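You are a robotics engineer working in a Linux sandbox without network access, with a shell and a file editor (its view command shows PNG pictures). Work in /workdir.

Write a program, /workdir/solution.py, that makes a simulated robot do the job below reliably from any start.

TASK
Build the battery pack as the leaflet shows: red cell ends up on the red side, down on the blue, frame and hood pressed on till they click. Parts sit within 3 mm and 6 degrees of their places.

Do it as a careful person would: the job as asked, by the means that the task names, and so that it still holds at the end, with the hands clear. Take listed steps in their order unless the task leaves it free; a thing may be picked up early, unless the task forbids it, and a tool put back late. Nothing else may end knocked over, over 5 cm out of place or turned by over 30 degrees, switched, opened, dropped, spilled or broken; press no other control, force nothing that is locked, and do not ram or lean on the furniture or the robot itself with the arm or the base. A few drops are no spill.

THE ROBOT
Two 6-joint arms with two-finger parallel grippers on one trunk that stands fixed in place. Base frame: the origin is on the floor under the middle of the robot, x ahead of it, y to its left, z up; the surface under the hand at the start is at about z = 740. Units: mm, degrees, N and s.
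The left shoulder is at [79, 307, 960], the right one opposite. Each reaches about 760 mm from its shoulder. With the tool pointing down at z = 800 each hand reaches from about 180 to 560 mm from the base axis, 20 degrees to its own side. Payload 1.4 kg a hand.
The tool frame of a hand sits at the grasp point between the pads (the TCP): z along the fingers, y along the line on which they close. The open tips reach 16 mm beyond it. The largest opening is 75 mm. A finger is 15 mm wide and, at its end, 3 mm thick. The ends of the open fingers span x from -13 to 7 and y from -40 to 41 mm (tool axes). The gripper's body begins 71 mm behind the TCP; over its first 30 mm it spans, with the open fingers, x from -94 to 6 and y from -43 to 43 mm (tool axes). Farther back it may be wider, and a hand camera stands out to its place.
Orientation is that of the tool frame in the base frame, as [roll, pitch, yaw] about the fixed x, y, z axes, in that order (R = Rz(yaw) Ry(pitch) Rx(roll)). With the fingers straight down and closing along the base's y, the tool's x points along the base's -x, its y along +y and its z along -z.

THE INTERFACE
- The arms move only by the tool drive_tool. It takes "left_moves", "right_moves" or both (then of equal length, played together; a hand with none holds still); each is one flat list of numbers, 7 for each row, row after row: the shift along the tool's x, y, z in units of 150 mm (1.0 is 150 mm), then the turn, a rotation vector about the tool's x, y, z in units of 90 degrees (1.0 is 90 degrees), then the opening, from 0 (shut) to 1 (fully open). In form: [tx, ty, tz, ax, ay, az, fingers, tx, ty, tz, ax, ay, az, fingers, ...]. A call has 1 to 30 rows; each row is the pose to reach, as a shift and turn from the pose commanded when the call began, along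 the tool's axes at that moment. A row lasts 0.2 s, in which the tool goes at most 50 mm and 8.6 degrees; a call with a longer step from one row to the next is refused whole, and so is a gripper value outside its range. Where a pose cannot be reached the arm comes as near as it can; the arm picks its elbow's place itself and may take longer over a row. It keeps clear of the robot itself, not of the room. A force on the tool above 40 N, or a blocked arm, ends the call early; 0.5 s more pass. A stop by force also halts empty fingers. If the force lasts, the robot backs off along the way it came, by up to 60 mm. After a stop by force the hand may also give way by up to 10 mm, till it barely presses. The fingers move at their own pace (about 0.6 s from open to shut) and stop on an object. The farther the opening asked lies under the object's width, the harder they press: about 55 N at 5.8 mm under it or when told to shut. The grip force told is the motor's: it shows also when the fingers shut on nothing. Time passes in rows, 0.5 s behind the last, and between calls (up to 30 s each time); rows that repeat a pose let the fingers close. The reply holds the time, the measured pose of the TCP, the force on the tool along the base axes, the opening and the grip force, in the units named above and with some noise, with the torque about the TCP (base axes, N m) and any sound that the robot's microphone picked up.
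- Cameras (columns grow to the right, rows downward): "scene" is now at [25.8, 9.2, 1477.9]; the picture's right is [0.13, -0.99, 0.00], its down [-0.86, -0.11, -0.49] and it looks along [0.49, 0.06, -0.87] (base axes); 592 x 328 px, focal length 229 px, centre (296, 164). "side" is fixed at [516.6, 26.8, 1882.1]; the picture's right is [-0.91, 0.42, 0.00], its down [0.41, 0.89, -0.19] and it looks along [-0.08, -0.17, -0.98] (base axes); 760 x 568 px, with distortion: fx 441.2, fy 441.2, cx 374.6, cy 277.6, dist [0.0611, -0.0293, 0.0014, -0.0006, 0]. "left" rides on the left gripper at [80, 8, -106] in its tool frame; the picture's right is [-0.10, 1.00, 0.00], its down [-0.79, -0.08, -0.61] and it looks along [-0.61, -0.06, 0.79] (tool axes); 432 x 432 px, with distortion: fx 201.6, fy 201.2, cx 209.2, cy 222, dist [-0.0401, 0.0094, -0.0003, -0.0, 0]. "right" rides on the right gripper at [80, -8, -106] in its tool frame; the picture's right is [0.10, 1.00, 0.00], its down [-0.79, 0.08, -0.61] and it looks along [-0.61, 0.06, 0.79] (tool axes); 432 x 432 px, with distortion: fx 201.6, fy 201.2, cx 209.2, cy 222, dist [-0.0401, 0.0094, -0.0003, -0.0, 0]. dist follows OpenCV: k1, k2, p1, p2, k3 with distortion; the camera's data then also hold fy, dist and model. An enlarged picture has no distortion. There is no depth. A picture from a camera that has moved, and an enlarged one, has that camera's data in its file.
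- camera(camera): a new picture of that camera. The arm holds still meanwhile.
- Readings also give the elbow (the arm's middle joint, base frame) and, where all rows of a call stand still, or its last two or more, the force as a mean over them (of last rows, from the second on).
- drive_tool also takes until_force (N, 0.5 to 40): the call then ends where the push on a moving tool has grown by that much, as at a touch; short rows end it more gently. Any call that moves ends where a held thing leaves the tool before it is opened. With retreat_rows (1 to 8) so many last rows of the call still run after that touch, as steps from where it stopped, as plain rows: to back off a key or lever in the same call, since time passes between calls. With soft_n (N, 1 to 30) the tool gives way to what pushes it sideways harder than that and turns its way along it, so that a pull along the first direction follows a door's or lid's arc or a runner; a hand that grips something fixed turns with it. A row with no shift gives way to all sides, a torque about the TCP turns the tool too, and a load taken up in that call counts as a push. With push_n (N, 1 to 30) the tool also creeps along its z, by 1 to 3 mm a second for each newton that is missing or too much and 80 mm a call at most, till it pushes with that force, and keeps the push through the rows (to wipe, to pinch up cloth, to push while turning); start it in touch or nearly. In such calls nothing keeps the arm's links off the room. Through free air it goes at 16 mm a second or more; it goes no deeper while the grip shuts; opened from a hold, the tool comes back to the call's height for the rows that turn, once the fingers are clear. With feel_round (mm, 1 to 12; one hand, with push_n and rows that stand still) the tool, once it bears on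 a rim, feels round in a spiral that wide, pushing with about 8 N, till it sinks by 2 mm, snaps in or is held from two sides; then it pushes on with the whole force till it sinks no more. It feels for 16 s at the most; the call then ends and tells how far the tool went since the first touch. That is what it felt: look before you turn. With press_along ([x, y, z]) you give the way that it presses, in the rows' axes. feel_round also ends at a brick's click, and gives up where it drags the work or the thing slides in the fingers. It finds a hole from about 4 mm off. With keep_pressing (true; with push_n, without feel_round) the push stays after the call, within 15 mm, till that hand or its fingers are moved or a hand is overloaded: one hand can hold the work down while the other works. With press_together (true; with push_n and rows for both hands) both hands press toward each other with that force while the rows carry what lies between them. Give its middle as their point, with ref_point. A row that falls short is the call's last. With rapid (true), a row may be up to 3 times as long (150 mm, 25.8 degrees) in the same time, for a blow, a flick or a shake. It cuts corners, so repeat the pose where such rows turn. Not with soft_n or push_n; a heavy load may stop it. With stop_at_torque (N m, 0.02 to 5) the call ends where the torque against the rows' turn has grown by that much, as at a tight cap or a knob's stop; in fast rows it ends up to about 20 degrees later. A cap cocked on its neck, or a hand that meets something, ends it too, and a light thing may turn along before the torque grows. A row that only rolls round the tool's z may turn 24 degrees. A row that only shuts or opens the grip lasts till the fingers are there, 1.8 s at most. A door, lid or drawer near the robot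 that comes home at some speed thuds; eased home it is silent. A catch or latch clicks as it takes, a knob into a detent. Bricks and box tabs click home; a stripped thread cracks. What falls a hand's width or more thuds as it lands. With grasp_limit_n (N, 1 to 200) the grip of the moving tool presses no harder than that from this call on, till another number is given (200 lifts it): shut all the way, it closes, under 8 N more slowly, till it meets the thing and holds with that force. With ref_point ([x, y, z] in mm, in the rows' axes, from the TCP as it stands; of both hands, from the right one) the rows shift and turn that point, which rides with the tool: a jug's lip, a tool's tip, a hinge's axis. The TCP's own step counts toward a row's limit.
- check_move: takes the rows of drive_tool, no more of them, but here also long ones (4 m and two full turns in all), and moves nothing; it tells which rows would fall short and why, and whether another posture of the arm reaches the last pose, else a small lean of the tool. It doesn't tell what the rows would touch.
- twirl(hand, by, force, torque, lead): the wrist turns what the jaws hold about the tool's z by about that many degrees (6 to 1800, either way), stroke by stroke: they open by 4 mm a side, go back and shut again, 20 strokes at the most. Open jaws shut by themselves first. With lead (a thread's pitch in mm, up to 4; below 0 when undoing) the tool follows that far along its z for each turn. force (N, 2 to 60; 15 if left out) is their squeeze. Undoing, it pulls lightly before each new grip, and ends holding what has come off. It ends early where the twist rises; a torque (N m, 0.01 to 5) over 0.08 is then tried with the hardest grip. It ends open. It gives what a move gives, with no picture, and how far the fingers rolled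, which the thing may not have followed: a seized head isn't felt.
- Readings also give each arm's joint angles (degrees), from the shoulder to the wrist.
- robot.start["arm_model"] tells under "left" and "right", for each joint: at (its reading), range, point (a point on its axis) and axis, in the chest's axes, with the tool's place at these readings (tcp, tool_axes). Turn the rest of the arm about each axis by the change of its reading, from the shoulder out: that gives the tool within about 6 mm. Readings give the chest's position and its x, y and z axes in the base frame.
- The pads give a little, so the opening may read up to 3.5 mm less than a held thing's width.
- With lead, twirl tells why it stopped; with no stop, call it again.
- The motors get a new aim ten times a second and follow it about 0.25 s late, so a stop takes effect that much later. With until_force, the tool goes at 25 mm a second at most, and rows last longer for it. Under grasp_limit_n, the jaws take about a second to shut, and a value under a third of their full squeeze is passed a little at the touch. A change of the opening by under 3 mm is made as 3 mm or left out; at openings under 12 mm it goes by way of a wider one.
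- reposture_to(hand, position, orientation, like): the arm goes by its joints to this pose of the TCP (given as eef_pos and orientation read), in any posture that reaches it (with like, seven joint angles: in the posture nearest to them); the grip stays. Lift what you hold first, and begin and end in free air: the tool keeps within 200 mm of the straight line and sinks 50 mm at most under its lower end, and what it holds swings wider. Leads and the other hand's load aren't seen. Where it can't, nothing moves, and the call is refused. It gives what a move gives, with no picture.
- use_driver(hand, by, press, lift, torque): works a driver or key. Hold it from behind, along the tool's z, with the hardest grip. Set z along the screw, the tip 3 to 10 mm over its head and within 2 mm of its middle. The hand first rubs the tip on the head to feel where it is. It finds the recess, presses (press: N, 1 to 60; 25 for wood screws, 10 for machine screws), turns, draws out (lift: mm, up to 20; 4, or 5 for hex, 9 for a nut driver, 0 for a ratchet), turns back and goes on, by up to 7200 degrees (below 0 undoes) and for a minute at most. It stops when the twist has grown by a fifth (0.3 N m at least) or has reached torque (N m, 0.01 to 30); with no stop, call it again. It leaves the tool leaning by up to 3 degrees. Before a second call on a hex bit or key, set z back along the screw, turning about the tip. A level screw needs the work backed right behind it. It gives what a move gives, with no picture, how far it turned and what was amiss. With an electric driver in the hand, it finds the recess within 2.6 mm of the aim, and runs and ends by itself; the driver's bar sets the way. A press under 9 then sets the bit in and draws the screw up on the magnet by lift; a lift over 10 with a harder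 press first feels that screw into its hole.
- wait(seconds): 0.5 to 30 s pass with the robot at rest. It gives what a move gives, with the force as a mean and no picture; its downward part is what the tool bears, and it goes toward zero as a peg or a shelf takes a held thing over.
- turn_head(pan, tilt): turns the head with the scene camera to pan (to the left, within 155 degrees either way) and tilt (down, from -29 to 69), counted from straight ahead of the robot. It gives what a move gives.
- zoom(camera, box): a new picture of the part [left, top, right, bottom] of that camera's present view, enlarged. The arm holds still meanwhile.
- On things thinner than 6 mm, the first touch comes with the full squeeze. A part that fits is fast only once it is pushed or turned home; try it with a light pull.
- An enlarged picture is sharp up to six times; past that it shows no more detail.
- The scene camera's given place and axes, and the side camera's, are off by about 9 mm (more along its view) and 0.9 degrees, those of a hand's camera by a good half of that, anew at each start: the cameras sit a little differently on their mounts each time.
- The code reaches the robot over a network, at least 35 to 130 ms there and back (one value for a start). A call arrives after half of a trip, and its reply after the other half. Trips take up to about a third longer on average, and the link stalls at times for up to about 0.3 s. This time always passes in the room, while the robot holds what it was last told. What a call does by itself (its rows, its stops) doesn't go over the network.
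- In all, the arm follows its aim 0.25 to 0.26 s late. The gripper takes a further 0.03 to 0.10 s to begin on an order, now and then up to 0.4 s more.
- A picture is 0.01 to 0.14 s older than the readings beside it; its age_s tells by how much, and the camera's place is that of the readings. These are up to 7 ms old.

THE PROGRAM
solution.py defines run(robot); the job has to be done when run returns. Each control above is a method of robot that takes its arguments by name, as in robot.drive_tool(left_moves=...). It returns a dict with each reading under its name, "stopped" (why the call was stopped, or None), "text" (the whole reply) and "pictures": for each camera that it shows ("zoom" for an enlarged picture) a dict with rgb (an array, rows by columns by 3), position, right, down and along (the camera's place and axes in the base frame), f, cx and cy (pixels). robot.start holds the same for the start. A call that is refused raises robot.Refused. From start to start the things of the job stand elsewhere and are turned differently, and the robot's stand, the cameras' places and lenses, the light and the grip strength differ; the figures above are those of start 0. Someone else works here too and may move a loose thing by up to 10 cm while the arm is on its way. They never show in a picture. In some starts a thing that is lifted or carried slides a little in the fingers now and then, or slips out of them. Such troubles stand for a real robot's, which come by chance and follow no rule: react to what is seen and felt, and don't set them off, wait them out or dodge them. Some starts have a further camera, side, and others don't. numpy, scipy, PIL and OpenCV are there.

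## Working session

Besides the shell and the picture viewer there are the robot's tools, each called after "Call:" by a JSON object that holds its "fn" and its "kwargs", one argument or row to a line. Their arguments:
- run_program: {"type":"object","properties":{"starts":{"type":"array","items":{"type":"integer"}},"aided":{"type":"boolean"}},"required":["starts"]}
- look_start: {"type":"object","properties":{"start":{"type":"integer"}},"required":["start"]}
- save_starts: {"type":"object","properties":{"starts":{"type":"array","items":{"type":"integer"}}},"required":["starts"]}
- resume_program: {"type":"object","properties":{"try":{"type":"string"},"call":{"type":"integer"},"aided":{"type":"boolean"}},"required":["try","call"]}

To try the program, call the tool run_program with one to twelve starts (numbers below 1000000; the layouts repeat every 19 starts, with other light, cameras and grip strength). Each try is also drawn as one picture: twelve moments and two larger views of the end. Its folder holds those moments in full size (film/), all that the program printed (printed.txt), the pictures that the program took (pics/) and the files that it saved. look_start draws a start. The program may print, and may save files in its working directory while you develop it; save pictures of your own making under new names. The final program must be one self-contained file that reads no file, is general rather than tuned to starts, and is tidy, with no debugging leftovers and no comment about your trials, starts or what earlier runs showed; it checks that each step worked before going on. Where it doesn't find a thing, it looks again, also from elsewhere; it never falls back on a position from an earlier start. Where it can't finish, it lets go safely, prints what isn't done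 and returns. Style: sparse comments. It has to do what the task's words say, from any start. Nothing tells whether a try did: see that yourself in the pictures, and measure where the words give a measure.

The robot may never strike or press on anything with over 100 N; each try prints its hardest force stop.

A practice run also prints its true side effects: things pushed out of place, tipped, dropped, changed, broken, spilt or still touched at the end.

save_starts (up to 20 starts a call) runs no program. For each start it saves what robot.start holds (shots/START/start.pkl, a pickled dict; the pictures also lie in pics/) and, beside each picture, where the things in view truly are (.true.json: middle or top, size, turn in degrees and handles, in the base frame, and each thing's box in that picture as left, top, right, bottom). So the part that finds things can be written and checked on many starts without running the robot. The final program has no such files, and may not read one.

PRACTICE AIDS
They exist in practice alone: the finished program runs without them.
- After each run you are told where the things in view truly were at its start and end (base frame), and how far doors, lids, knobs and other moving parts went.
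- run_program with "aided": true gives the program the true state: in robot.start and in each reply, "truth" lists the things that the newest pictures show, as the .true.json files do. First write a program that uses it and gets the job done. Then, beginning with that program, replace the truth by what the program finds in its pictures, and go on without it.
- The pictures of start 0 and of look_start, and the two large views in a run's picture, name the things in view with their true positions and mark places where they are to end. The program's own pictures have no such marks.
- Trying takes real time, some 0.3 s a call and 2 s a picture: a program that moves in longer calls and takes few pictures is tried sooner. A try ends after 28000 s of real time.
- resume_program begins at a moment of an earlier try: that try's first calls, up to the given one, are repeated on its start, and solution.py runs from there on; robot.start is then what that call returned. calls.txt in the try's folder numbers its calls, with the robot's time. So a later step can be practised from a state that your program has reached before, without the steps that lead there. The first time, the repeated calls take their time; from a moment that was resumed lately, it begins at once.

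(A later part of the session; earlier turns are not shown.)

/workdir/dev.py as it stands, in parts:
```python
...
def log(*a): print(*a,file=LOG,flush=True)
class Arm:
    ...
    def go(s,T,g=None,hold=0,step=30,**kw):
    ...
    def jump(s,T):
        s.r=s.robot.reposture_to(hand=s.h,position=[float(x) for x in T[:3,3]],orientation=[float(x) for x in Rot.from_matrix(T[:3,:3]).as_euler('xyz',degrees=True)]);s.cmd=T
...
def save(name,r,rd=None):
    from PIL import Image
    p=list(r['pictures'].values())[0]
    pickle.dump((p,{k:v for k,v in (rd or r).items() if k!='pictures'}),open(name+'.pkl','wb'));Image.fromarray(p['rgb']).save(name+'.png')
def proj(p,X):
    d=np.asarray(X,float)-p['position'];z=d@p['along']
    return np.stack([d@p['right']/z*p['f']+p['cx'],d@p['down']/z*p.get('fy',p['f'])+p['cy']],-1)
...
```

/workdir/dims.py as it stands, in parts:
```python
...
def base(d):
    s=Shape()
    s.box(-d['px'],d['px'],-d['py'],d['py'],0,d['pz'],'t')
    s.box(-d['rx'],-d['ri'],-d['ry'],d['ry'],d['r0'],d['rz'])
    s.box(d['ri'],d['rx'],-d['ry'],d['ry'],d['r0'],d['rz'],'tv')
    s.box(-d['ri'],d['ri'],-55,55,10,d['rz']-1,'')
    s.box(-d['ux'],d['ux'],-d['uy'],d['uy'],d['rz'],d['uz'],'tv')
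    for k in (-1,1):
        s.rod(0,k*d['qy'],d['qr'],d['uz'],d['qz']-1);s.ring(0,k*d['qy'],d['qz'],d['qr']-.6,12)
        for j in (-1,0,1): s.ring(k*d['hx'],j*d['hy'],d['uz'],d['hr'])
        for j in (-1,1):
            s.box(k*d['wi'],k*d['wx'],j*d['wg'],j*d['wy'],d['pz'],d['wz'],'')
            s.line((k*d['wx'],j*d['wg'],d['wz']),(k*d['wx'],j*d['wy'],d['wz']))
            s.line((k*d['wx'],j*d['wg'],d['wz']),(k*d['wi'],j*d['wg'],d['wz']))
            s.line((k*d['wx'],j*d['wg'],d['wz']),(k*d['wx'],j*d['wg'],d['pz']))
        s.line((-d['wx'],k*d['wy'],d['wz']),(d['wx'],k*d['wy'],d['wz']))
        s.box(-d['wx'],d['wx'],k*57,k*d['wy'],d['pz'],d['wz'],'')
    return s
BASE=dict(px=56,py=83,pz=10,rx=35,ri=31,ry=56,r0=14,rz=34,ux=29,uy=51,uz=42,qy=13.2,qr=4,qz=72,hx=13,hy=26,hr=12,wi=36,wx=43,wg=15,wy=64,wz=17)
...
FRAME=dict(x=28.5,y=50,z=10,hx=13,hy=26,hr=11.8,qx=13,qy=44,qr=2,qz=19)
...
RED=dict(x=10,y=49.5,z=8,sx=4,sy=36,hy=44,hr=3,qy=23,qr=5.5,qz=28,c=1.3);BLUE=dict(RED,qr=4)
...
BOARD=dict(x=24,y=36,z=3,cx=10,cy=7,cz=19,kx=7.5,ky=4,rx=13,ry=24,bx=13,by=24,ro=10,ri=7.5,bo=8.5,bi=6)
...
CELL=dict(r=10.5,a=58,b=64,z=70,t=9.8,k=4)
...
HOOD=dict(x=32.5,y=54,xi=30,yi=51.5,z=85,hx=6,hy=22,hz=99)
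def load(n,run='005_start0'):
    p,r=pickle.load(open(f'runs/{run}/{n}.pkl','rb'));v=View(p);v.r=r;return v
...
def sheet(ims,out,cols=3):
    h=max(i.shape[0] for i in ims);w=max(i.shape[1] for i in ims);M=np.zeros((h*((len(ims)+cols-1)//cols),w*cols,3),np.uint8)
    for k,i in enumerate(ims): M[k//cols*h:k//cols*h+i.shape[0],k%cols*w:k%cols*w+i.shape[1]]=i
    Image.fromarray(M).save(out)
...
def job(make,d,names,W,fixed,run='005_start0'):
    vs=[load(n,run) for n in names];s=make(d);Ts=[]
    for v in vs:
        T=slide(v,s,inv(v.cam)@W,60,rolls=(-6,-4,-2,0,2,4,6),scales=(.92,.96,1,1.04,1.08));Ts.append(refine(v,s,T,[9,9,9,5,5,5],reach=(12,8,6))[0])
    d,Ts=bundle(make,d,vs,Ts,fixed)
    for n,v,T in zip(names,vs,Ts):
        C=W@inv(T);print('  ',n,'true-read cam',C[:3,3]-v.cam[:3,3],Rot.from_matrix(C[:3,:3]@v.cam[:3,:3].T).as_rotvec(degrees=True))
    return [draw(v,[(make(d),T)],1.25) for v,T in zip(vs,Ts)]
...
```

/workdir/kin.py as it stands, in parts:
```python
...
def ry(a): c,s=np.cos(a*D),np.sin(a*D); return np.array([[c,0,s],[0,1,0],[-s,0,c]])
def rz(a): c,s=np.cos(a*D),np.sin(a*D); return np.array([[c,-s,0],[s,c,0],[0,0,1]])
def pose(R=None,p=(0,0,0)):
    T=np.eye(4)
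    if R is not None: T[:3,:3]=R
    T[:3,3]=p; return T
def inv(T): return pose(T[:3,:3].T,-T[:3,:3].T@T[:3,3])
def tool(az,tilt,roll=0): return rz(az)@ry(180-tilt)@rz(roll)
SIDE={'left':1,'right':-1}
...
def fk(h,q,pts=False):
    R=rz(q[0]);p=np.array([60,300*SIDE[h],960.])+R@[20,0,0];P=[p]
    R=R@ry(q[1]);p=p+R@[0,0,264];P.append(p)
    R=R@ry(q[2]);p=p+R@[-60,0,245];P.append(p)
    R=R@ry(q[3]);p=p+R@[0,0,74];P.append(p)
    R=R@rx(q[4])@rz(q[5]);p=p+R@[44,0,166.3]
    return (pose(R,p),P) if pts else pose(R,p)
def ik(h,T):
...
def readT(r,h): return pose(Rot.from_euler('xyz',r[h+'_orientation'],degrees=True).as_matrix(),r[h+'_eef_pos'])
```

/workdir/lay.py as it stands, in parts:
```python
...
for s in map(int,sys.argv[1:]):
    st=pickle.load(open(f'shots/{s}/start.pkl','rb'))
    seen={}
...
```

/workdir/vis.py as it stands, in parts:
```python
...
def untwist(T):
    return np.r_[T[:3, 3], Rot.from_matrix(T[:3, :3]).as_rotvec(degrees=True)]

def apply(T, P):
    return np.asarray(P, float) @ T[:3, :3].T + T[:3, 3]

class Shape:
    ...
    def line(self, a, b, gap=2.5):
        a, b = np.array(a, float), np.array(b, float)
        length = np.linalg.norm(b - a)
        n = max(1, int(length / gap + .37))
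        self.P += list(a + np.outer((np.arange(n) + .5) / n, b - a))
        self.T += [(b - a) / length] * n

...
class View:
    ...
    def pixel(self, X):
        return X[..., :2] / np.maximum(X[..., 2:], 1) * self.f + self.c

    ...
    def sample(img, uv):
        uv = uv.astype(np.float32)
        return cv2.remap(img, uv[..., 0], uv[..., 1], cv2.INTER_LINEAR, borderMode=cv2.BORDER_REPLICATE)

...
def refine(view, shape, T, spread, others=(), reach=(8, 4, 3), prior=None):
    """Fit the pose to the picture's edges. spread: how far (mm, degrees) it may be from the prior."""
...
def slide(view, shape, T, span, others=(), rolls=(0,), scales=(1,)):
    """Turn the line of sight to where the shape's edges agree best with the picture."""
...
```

View /tmp/a.png

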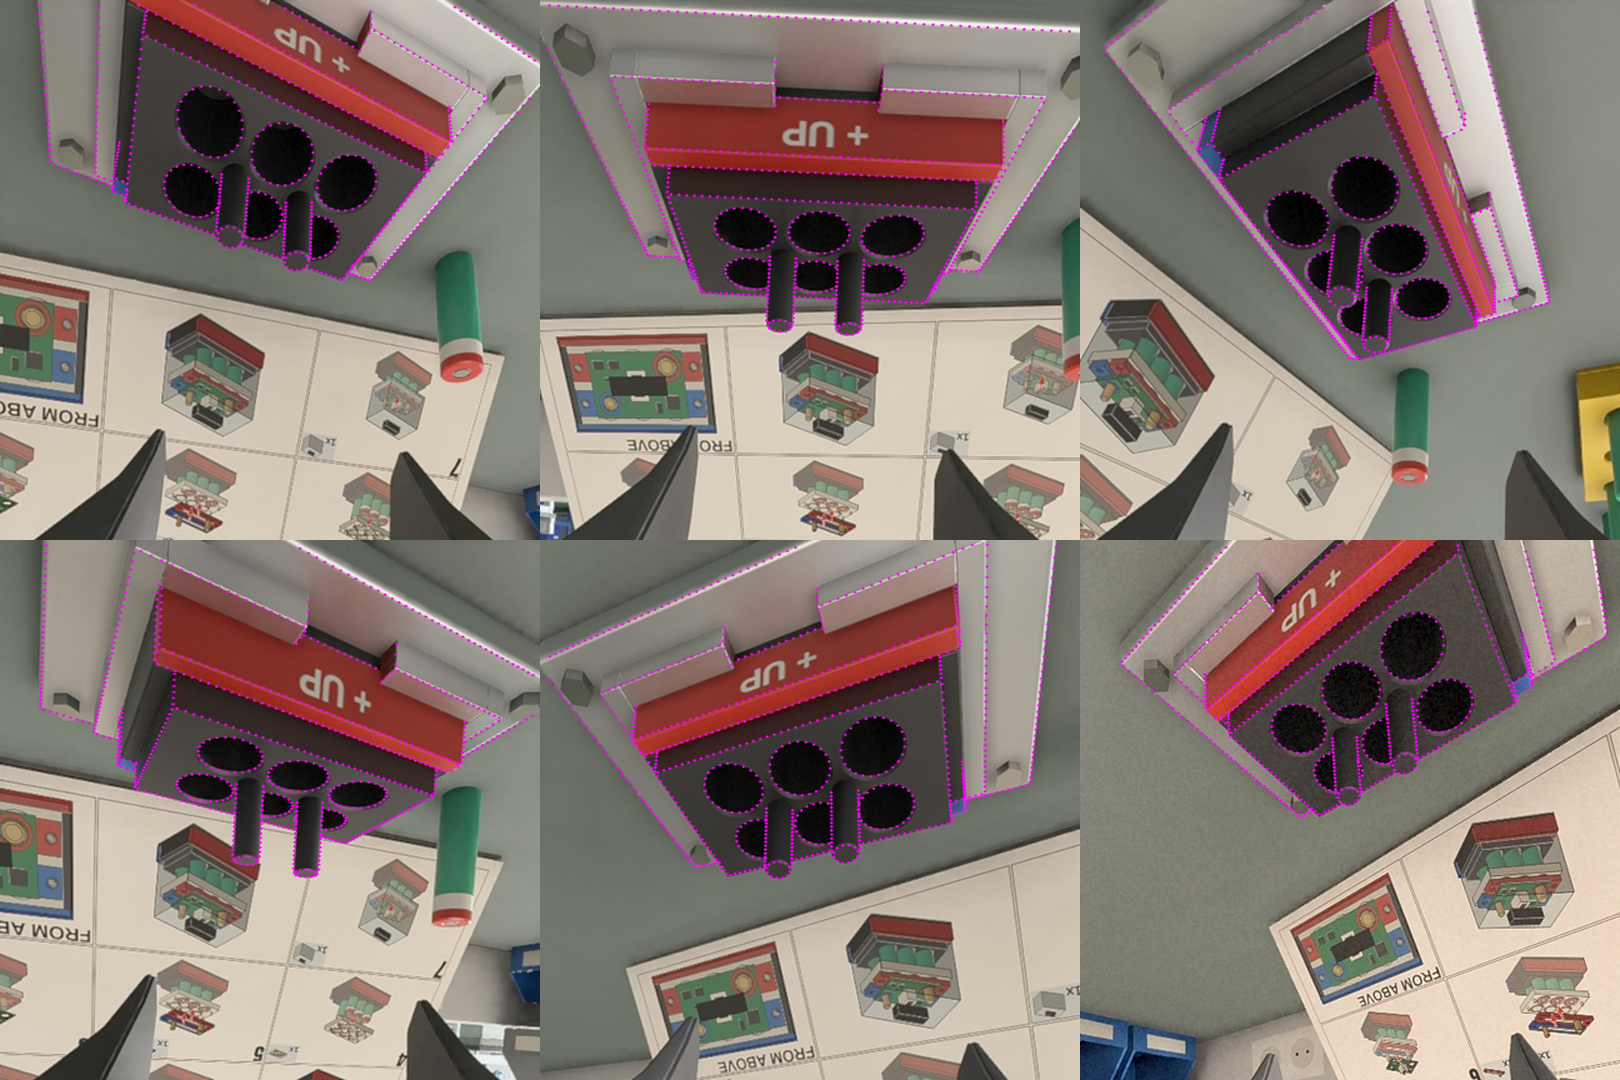

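```bash
cd /workdir; sed -i "s/s.ring(k\*d\['hx'\],j\*d\['hy'\],d\['uz'\],d\['hr'\])/s.ring(k*d['hx'],j*d['hy'],d['uz'],d['hr'])/; s/^BASE=.*/BASE=dict(px=54.1,py=84.2,pz=10,rx=34.9,ri=28.5,ry=56,r0=14.2,rz=33.8,ux=28.4,uy=50,uz=43.7,qy=13,qr=5,qz=72,hx=13.1,hy=26.1,hr=10.9,wi=36,wx=43.5,wg=16,wy=64.5,wz=19.5)/" dims.py
cat > d2.py <<'EOF'
from dims import *
ims=job(frame,FRAME,'frame1 frame2'.split(),pose(rz(-158+90),(318,59,740)),['y'])
ims+=job(bar,RED,'red1 red3'.split(),pose(rz(-24+90),(463,-233,740)),['y'])[:1]
ims+=job(bar,BLUE,'blue0 blue1'.split(),pose(rz(-162-90),(423,-150,740)),['y'])[1:]
ims+=job(board,BOARD,'board0 board1 board2 board3'.split(),pose(rz(97+90),(425,-397,740)),['y'])[2:]
ims+=job(cell,CELL,'cell0 cell1'.split(),pose(None,(417,-35,740)),['z'])[1:]
ims+=job(hood,HOOD,'hood1 hood2 hood3'.split(),pose(rz(-89)@ry(90),(553,-473,772.5))@pose(None,(0,0,-49.5)),['y'])[1:]
sheet([cv2.resize(i,None,fx=.8,fy=.8,interpolation=cv2.INTER_AREA) for i in ims],'/tmp/a.png')
s=base(BASE);W=pose(None,(580,-40,740));st=pickle.load(open('shots/0/start.pkl','rb'))
for k in range(36):
    v=load(f'ser{k:02d}');T=slide(v,s,inv(v.cam)@W,60,rolls=(-4,-2,0,2,4),scales=(.96,1,1.04));T,q,H=refine(v,s,T,[9,9,9,5,5,5],reach=(12,8,5,3,3))
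    Tr=readT(v.r,'right');Tt=W@inv(T)@inv(v.cam)@Tr
    if k==0:q0=ik('right',Tr)[0]
    print(k,'q %.2f'%q,np.round(ik('right',Tr)[0]-q0,1),'dp',Tt[:3,3]-Tr[:3,3],'dq',ik('right',Tt)[0]-ik('right',Tr)[0])
EOF
python3 d2.py | cut -c1-260 | grep -v true-read
```

```text
frame {'x': 28.48, 'y': 50.0, 'z': 11.72, 'hx': 13.12, 'hy': 26.11, 'hr': 12.29, 'qx': 12.99, 'qy': 44.05, 'qr': 1.97, 'qz': 19.01} q 
bar {'x': 10.15, 'y': 49.5, 'z': 8.48, 'sx': 4.18, 'sy': 35.49, 'hy': 44.4, 'hr': 2.6, 'qy': 23.23, 'qr': 6.13, 'qz': 29.56, 'c': 1.6} q 
bar {'x': 9.85, 'y': 49.5, 'z': 9.88, 'sx': 4.13, 'sy': 36.02, 'hy': 44.28, 'hr': 3.0, 'qy': 23.47, 'qr': 4.51, 'qz': 29.97, 'c': 1.49} q 
board {'x': 23.91, 'y': 36.0, 'z': 2.99, 'cx': 10.88, 'cy': 6.82, 'cz': 18.7, 'kx': 7.99, 'ky': 4.0, 'rx': 13.22, 'ry': 24.0, 'bx': 12.76, 'by': 24.2, 'ro': 10.44, 'ri': 7.59, 'bo': 8.91, 'bi': 6.11} q 
cell {'r': 10.59, 'a': 55.7, 'b': 63.86, 'z': 70.0, 't': 9.73, 'k': 4.64} q 
hood {'x': 32.49, 'y': 54.0, 'xi': 32.42, 'yi': 54.01, 'z': 82.82, 'hx': 5.08, 'hy': 20.41, 'hz': 99.1} q 
0 q 0.80 [0. 0. 0. 0. 0. 0.] dp [ 2.01 -1.48  8.23] dq [ 0.2  -1.85  2.26 -2.13  2.3   3.14]
1 q 0.79 [ 0.7  0.  -0.1  0.2 -0.1 -0.1] dp [ 1.73 -1.31  8.13] dq [ 0.23 -1.93  2.43 -2.24  2.3   3.16]
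2 q 0.80 [ 0.4 -0.  -0.   0.7 -0.1 -0.1] dp [0.26 0.98 8.01] dq [ 0.49 -1.99  2.57 -2.32  2.28  3.12]
3 q 0.80 [-0.4  0.1 -0.1  0.7 -0.1 -0.2] dp [0.26 0.92 8.07] dq [ 0.49 -2.    2.56 -2.3   2.28  3.11]
4 q 0.80 [-1.9  0.1 -0.1  0.6 -0.1 -0.1] dp [0.53 0.91 8.02] dq [ 0.5  -1.87  2.31 -2.11  2.37  3.17]
5 q 0.81 [-0.7  0.  -0.1  0.6 -0.  -0.1] dp [ 1.77 -1.64  8.1 ] dq [ 0.17 -1.96  2.48 -2.27  2.2   3.11]
6 q 0.80 [-0.7  0.1 -0.   0.7 -0.1 -0.2] dp [ 2.   -1.72  8.29] dq [ 0.16 -1.94  2.41 -2.23  2.23  3.11]
7 q 0.80 [-0.7 -0.   0.6  0.2 -0.1 -0.1] dp [ 1.9  -1.6   8.34] dq [ 0.19 -1.98  2.49 -2.31  2.26  3.09]
8 q 0.80 [-0.7 -0.   0.2  0.9 -0.1 -0.1] dp [ 1.97 -1.5   8.3 ] dq [ 0.19 -1.91  2.33 -2.17  2.23  3.1 ]
9 q 0.80 [-0.7  0.   0.1  0.9 -0.1 -0.1] dp [ 1.61 -1.25  7.87] dq [ 0.23 -1.93  2.47 -2.27  2.24  3.09]
10 q 0.80 [-0.7 -0.9 -0.2  1.  -0.1 -0.2] dp [ 1.53 -1.55  7.31] dq [ 0.18 -1.84  2.4  -2.2   2.17  3.11]
11 q 0.80 [-0.7 -0.8 -0.3  1.  -0.1 -0.1] dp [ 1.68 -1.54  8.5 ] dq [ 0.19 -1.98  2.43 -2.22  2.21  3.1 ]
12 q 0.80 [-0.7 -0.8  0.3  0.9 -0.2 -0.2] dp [ 1.71 -1.25  8.35] dq [ 0.22 -1.97  2.45 -2.29  2.22  3.09]
13 q 0.80 [-0.6 -0.8  1.1  0.9 -0.  -0.1] dp [ 2.   -1.45  8.06] dq [ 0.19 -1.88  2.32 -2.2   2.22  3.1 ]
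14 q 0.81 [-0.6 -0.7  0.2  0.9 -0.1 -0.2] dp [ 1.65 -1.52  8.24] dq [ 0.18 -2.02  2.57 -2.35  2.15  3.1 ]
15 q 0.80 [-0.6 -0.7 -0.2  0.9  0.  -0.1] dp [ 1.7  -1.25  8.44] dq [ 0.21 -1.88  2.25 -2.07  2.21  3.15]
16 q 0.80 [-0.7 -0.5 -1.4  1.1 -0.2 -0.1] dp [ 1.24 -1.43  8.36] dq [ 0.22 -2.    2.49 -2.18  2.23  3.13]
17 q 0.80 [-0.6 -0.7  0.1  0.9 -0.1 -0.1] dp [ 1.66 -1.4   8.06] dq [ 0.2  -1.88  2.32 -2.13  2.21  3.1 ]
18 q 0.81 [-0.6 -0.7  0.2  2.1 -0.2 -0.1] dp [ 2.13 -0.97  7.84] dq [ 0.24 -1.79  2.21 -2.17  2.3   3.13]
19 q 0.80 [-0.6 -0.6  0.   4.4 -0.2 -0.2] dp [ 2.35 -0.9   7.64] dq [ 0.28 -1.78  2.17 -2.16  2.44  3.19]
20 q 0.80 [-0.7 -0.5 -0.1  3.3 -0.2 -0.2] dp [ 1.89 -0.86  7.81] dq [ 0.26 -1.86  2.3  -2.19  2.29  3.17]
21 q 0.80 [-0.6 -0.6 -0.3  1.4 -0.2 -0.2] dp [ 1.54 -1.29  8.16] dq [ 0.21 -1.96  2.45 -2.22  2.19  3.1 ]
22 q 0.80 [-0.7 -0.7 -0.1 -3.2 -0.3 -0.1] dp [ 0.81 -1.03  9.21] dq [ 0.26 -1.96  2.28 -1.96  2.21  3.13]
23 q 0.80 [-0.6 -0.6 -0.1  0.5 -0.3 -0.1] dp [ 1.18 -1.06  8.55] dq [ 0.24 -2.06  2.58 -2.3   2.18  3.16]
24 q 0.80 [-0.7 -0.6 -0.3  1.   1.4 -0.1] dp [ 1.   -0.68  8.8 ] dq [ 0.26 -2.09  2.59 -2.3   2.08  3.12]
25 q 0.80 [-0.6 -0.6 -0.2  0.9  3.4 -0.2] dp [ 1.09 -0.57  8.8 ] dq [ 0.27 -2.03  2.51 -2.28  2.12  3.17]
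26 q 0.80 [-0.6 -0.6 -0.4  1.   2.2 -0.2] dp [ 1.41 -1.27  8.77] dq [ 0.22 -2.02  2.48 -2.24  2.22  3.16]
27 q 0.80 [-0.6 -0.6 -0.2  0.8  0.  -0.1] dp [ 1.51 -0.83  8.72] dq [ 0.29 -1.94  2.31 -2.13  2.33  3.16]
28 q 0.80 [-0.6 -0.7 -0.2  0.8 -3.7 -0.2] dp [ 1.64 -1.02  7.55] dq [ 0.28 -1.88  2.41 -2.25  2.35  3.1 ]
29 q 0.80 [-0.7 -0.7  0.1  0.5 -0.5 -0.2] dp [ 1.17 -0.18  8.25] dq [ 0.32 -1.93  2.41 -2.25  2.18  3.12]
30 q 0.80 [-0.6 -0.6 -0.1  0.7 -0.4  1.4] dp [ 1.26 -1.2   8.09] dq [ 0.22 -2.01  2.56 -2.27  2.13  3.06]
31 q 0.80 [-0.6 -0.5 -0.3  1.1 -0.4  3.5] dp [ 1.12 -1.06  8.09] dq [ 0.24 -2.1   2.74 -2.4   2.13  3.05]
32 q 0.80 [-0.6 -0.5 -0.2  0.8 -0.2  2.3] dp [ 1.42 -1.23  8.37] dq [ 0.21 -2.06  2.61 -2.34  2.13  3.1 ]
33 q 0.80 [-0.6 -0.7 -0.1  1.  -0.3  0.2] dp [ 1.17 -0.61  8.28] dq [ 0.3  -2.01  2.55 -2.32  2.23  3.14]
34 q 0.80 [-0.7 -0.6 -0.3  0.9 -0.3 -3.7] dp [1.06 0.42 8.6 ] dq [ 0.42 -1.83  2.13 -2.04  2.37  3.24]
35 q 0.80 [-0.6 -0.5 -0.4  1.1 -0.3 -0.5] dp [ 1.46 -0.69  8.5 ] dq [ 0.27 -1.93  2.34 -2.17  2.2   3.13]
```

View /tmp/a.png

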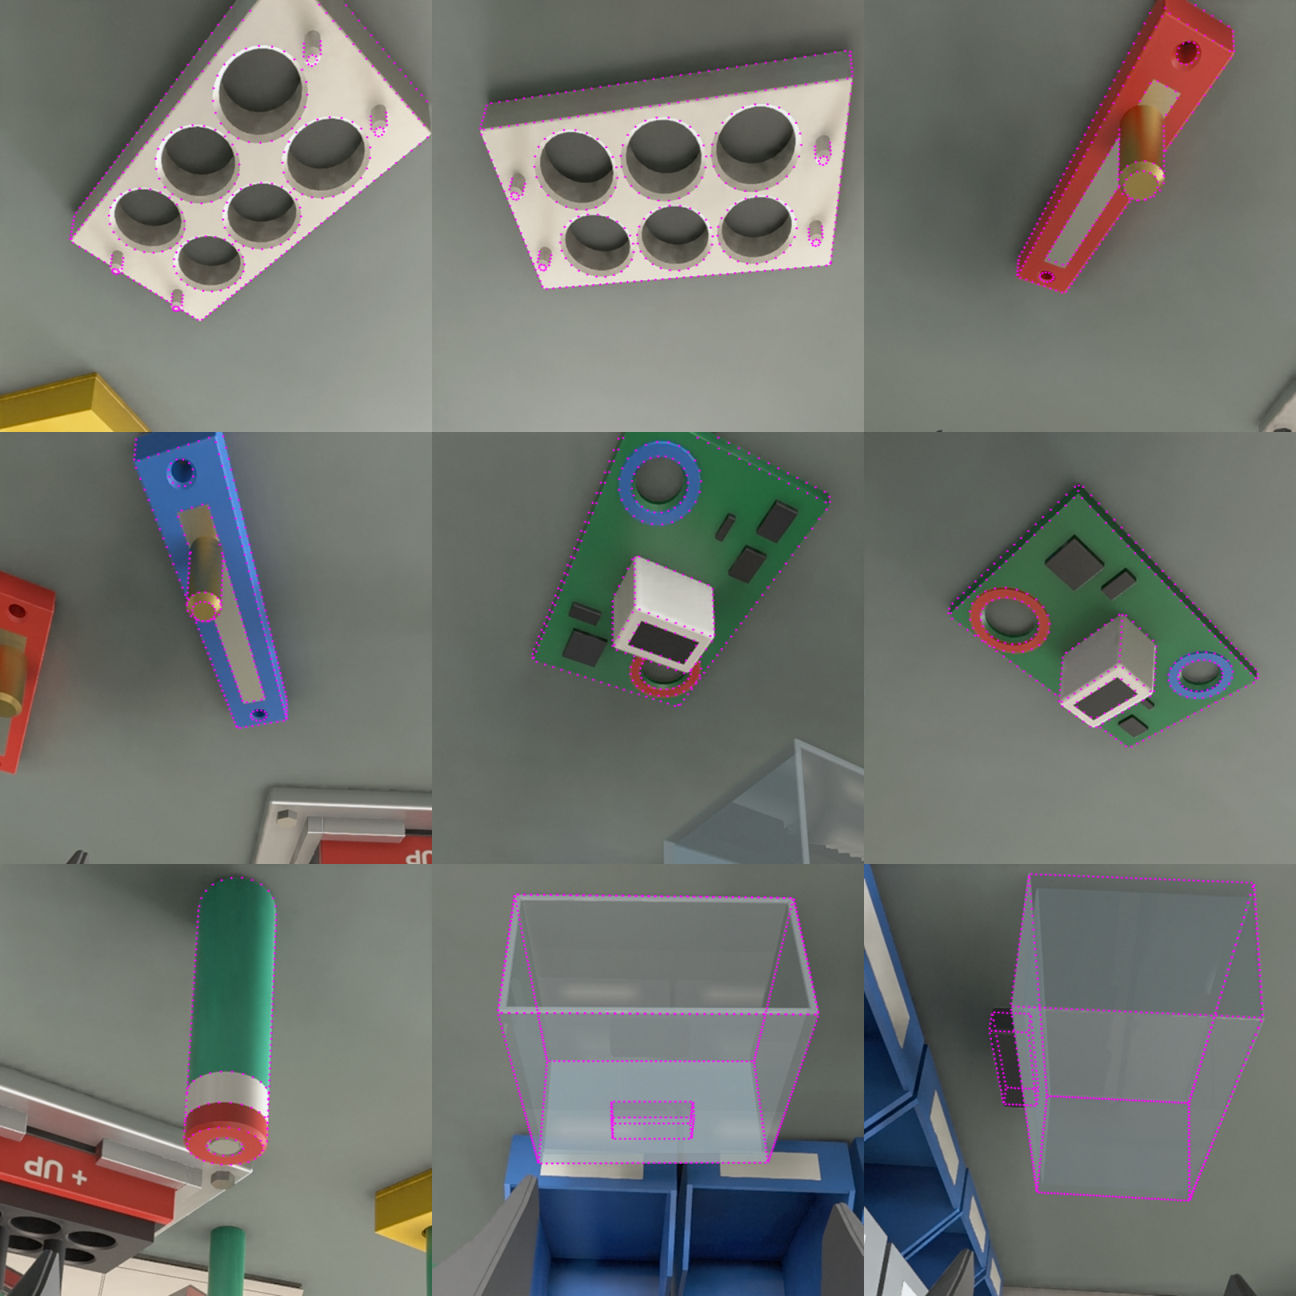

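```bash
cd /workdir
cat > d3.py <<'EOF'
from dims import *
def rect(n,T,plane,k=4):
    v=load(n,'004_start0');a=np.arange(-100,30,1/k);b=np.arange(30,-100,-1/k) if plane[0]=='y' else np.arange(65,-65,-1/k)
    A,B=np.meshgrid(b,a)
    P=np.stack([A,0*A+plane[1],B],-1) if plane[0]=='y' else np.stack([0*A+plane[1],A,B],-1)
    uv=v.pixel(apply(inv(v.cam)@T,P));im=View.sample((255*(v.rgb/255.)**.8).astype(np.uint8),uv)
    for i in range(0,len(a),10*k):
        cv2.line(im,(0,i),(len(b),i),(255,255,0),1);cv2.putText(im,str(int(a[i])),(0,i+12),0,.4,(255,0,0),1)
    for i in range(0,len(b),10*k):
        cv2.line(im,(i,0),(i,len(a)),(255,255,0),1);cv2.putText(im,str(int(b[i])),(i+1,len(a)-3),0,.4,(255,0,0),1)
    return im
T=pose(tool(0,45),(480,-100,920))
sheet([rect('g_side_z3',T,('y',0)),rect('g_side_z',T,('y',0)),rect('g_front_z2',pose(tool(90,0),(420,-100,900)),('x',-10))],'/tmp/a.png')
for s in range(6):
    st=pickle.load(open(f'shots/{s}/start.pkl','rb'));p=st['pictures']['right'];print(untwist(inv(readT(st,'right'))@View(p).cam),p['cx'],p['cy'],p['dist'])
EOF
python3 d3.py
```

```text
[  79.15   -7.38 -105.95  -30.49  -27.69   81.19] 209.2 222.0 [-0.04  0.01 -0.   -0.    0.  ]
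[  79.99   -7.86 -105.91  -30.53  -27.66   81.06] 209.2 222.0 [-0.04  0.01 -0.   -0.    0.  ]
[  79.31   -7.64 -106.17  -30.65  -27.68   81.06] 209.2 222.0 [-0.04  0.01 -0.   -0.    0.  ]
[  79.23   -7.51 -105.99  -30.64  -27.82   81.02] 209.2 222.0 [-0.04  0.01 -0.   -0.    0.  ]
[  78.88   -7.66 -105.75  -30.44  -27.77   81.06] 209.2 222.0 [-0.04  0.01 -0.   -0.    0.  ]
[  79.46   -7.68 -105.79  -30.56  -27.74   80.99] 209.2 222.0 [-0.04  0.01 -0.   -0.    0.  ]
```

View /tmp/a.png

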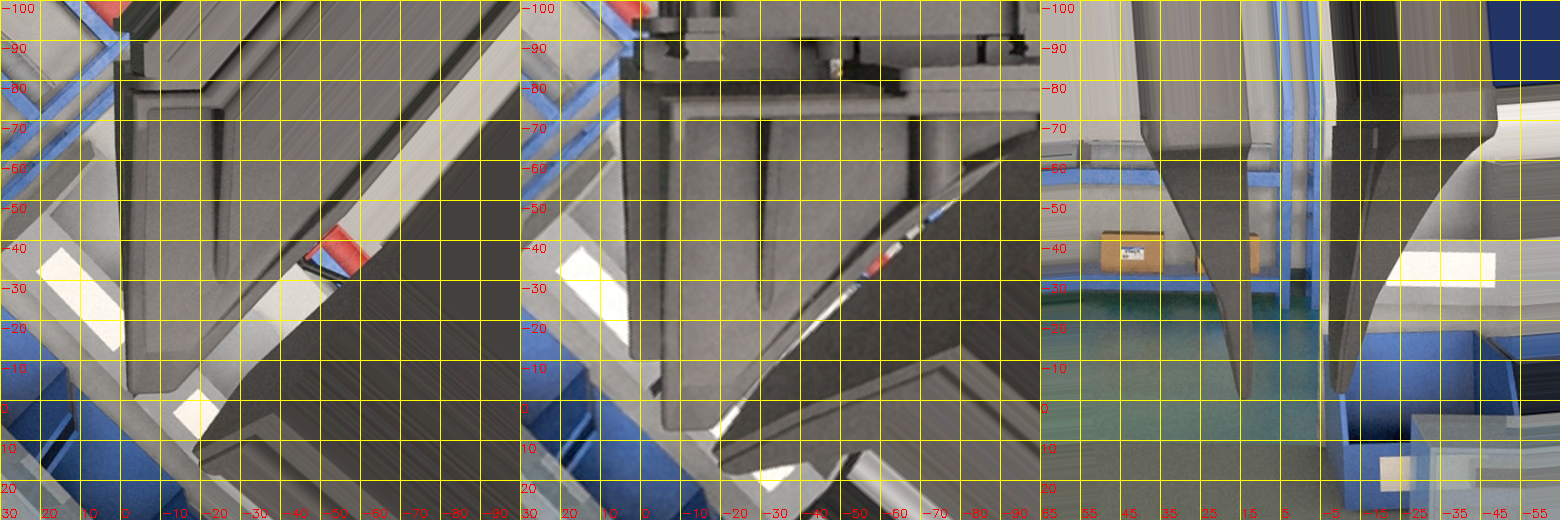

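```bash
cd /workdir
cat > solution.py <<'EOF'
import sys;sys.path.insert(0,'/workdir')
from dev import *
def run(robot):
    A=Arm(robot,'right');B=Arm(robot,'left');st=robot.start
    for a in (A,B):
        q=ik(a.h,a.cmd)[0];g=np.array([SIDE[a.h]*85,-10,80,75,0,0.])
        a.go(pose(a.cmd[:3,:3],a.cmd[:3,3]));a.jump(fk(a.h,g));log(fk(a.h,g)[:3,3])
    r=robot.turn_head(pan=0,tilt=55);log(list(r['pictures']))
    f=robot.camera(camera='scene')['pictures']['scene']
    uv=proj(f,[(x,y,z) for x in (160,870) for y in (-640,730) for z in (740,815)])
    lo=np.maximum(uv.min(0),0);hi=np.minimum(uv.max(0),(592,328));k=800/f['f'];w=np.array([592,328])/k
    n=np.ceil((hi-lo-6)/(w-6)).astype(int);tiles=[]
    for x in np.linspace(lo[0],hi[0]-w[0],n[0]):
        for y in np.linspace(lo[1],hi[1]-w[1],n[1]):
            tiles.append(robot.zoom(camera='scene',box=[float(v) for v in (x,y,x+w[0],y+w[1])])['pictures']['zoom'])
    log(n,lo,hi)
    pickle.dump((f,tiles,st),open('survey.pkl','wb'))
EOF
```

```text
(no output)
```

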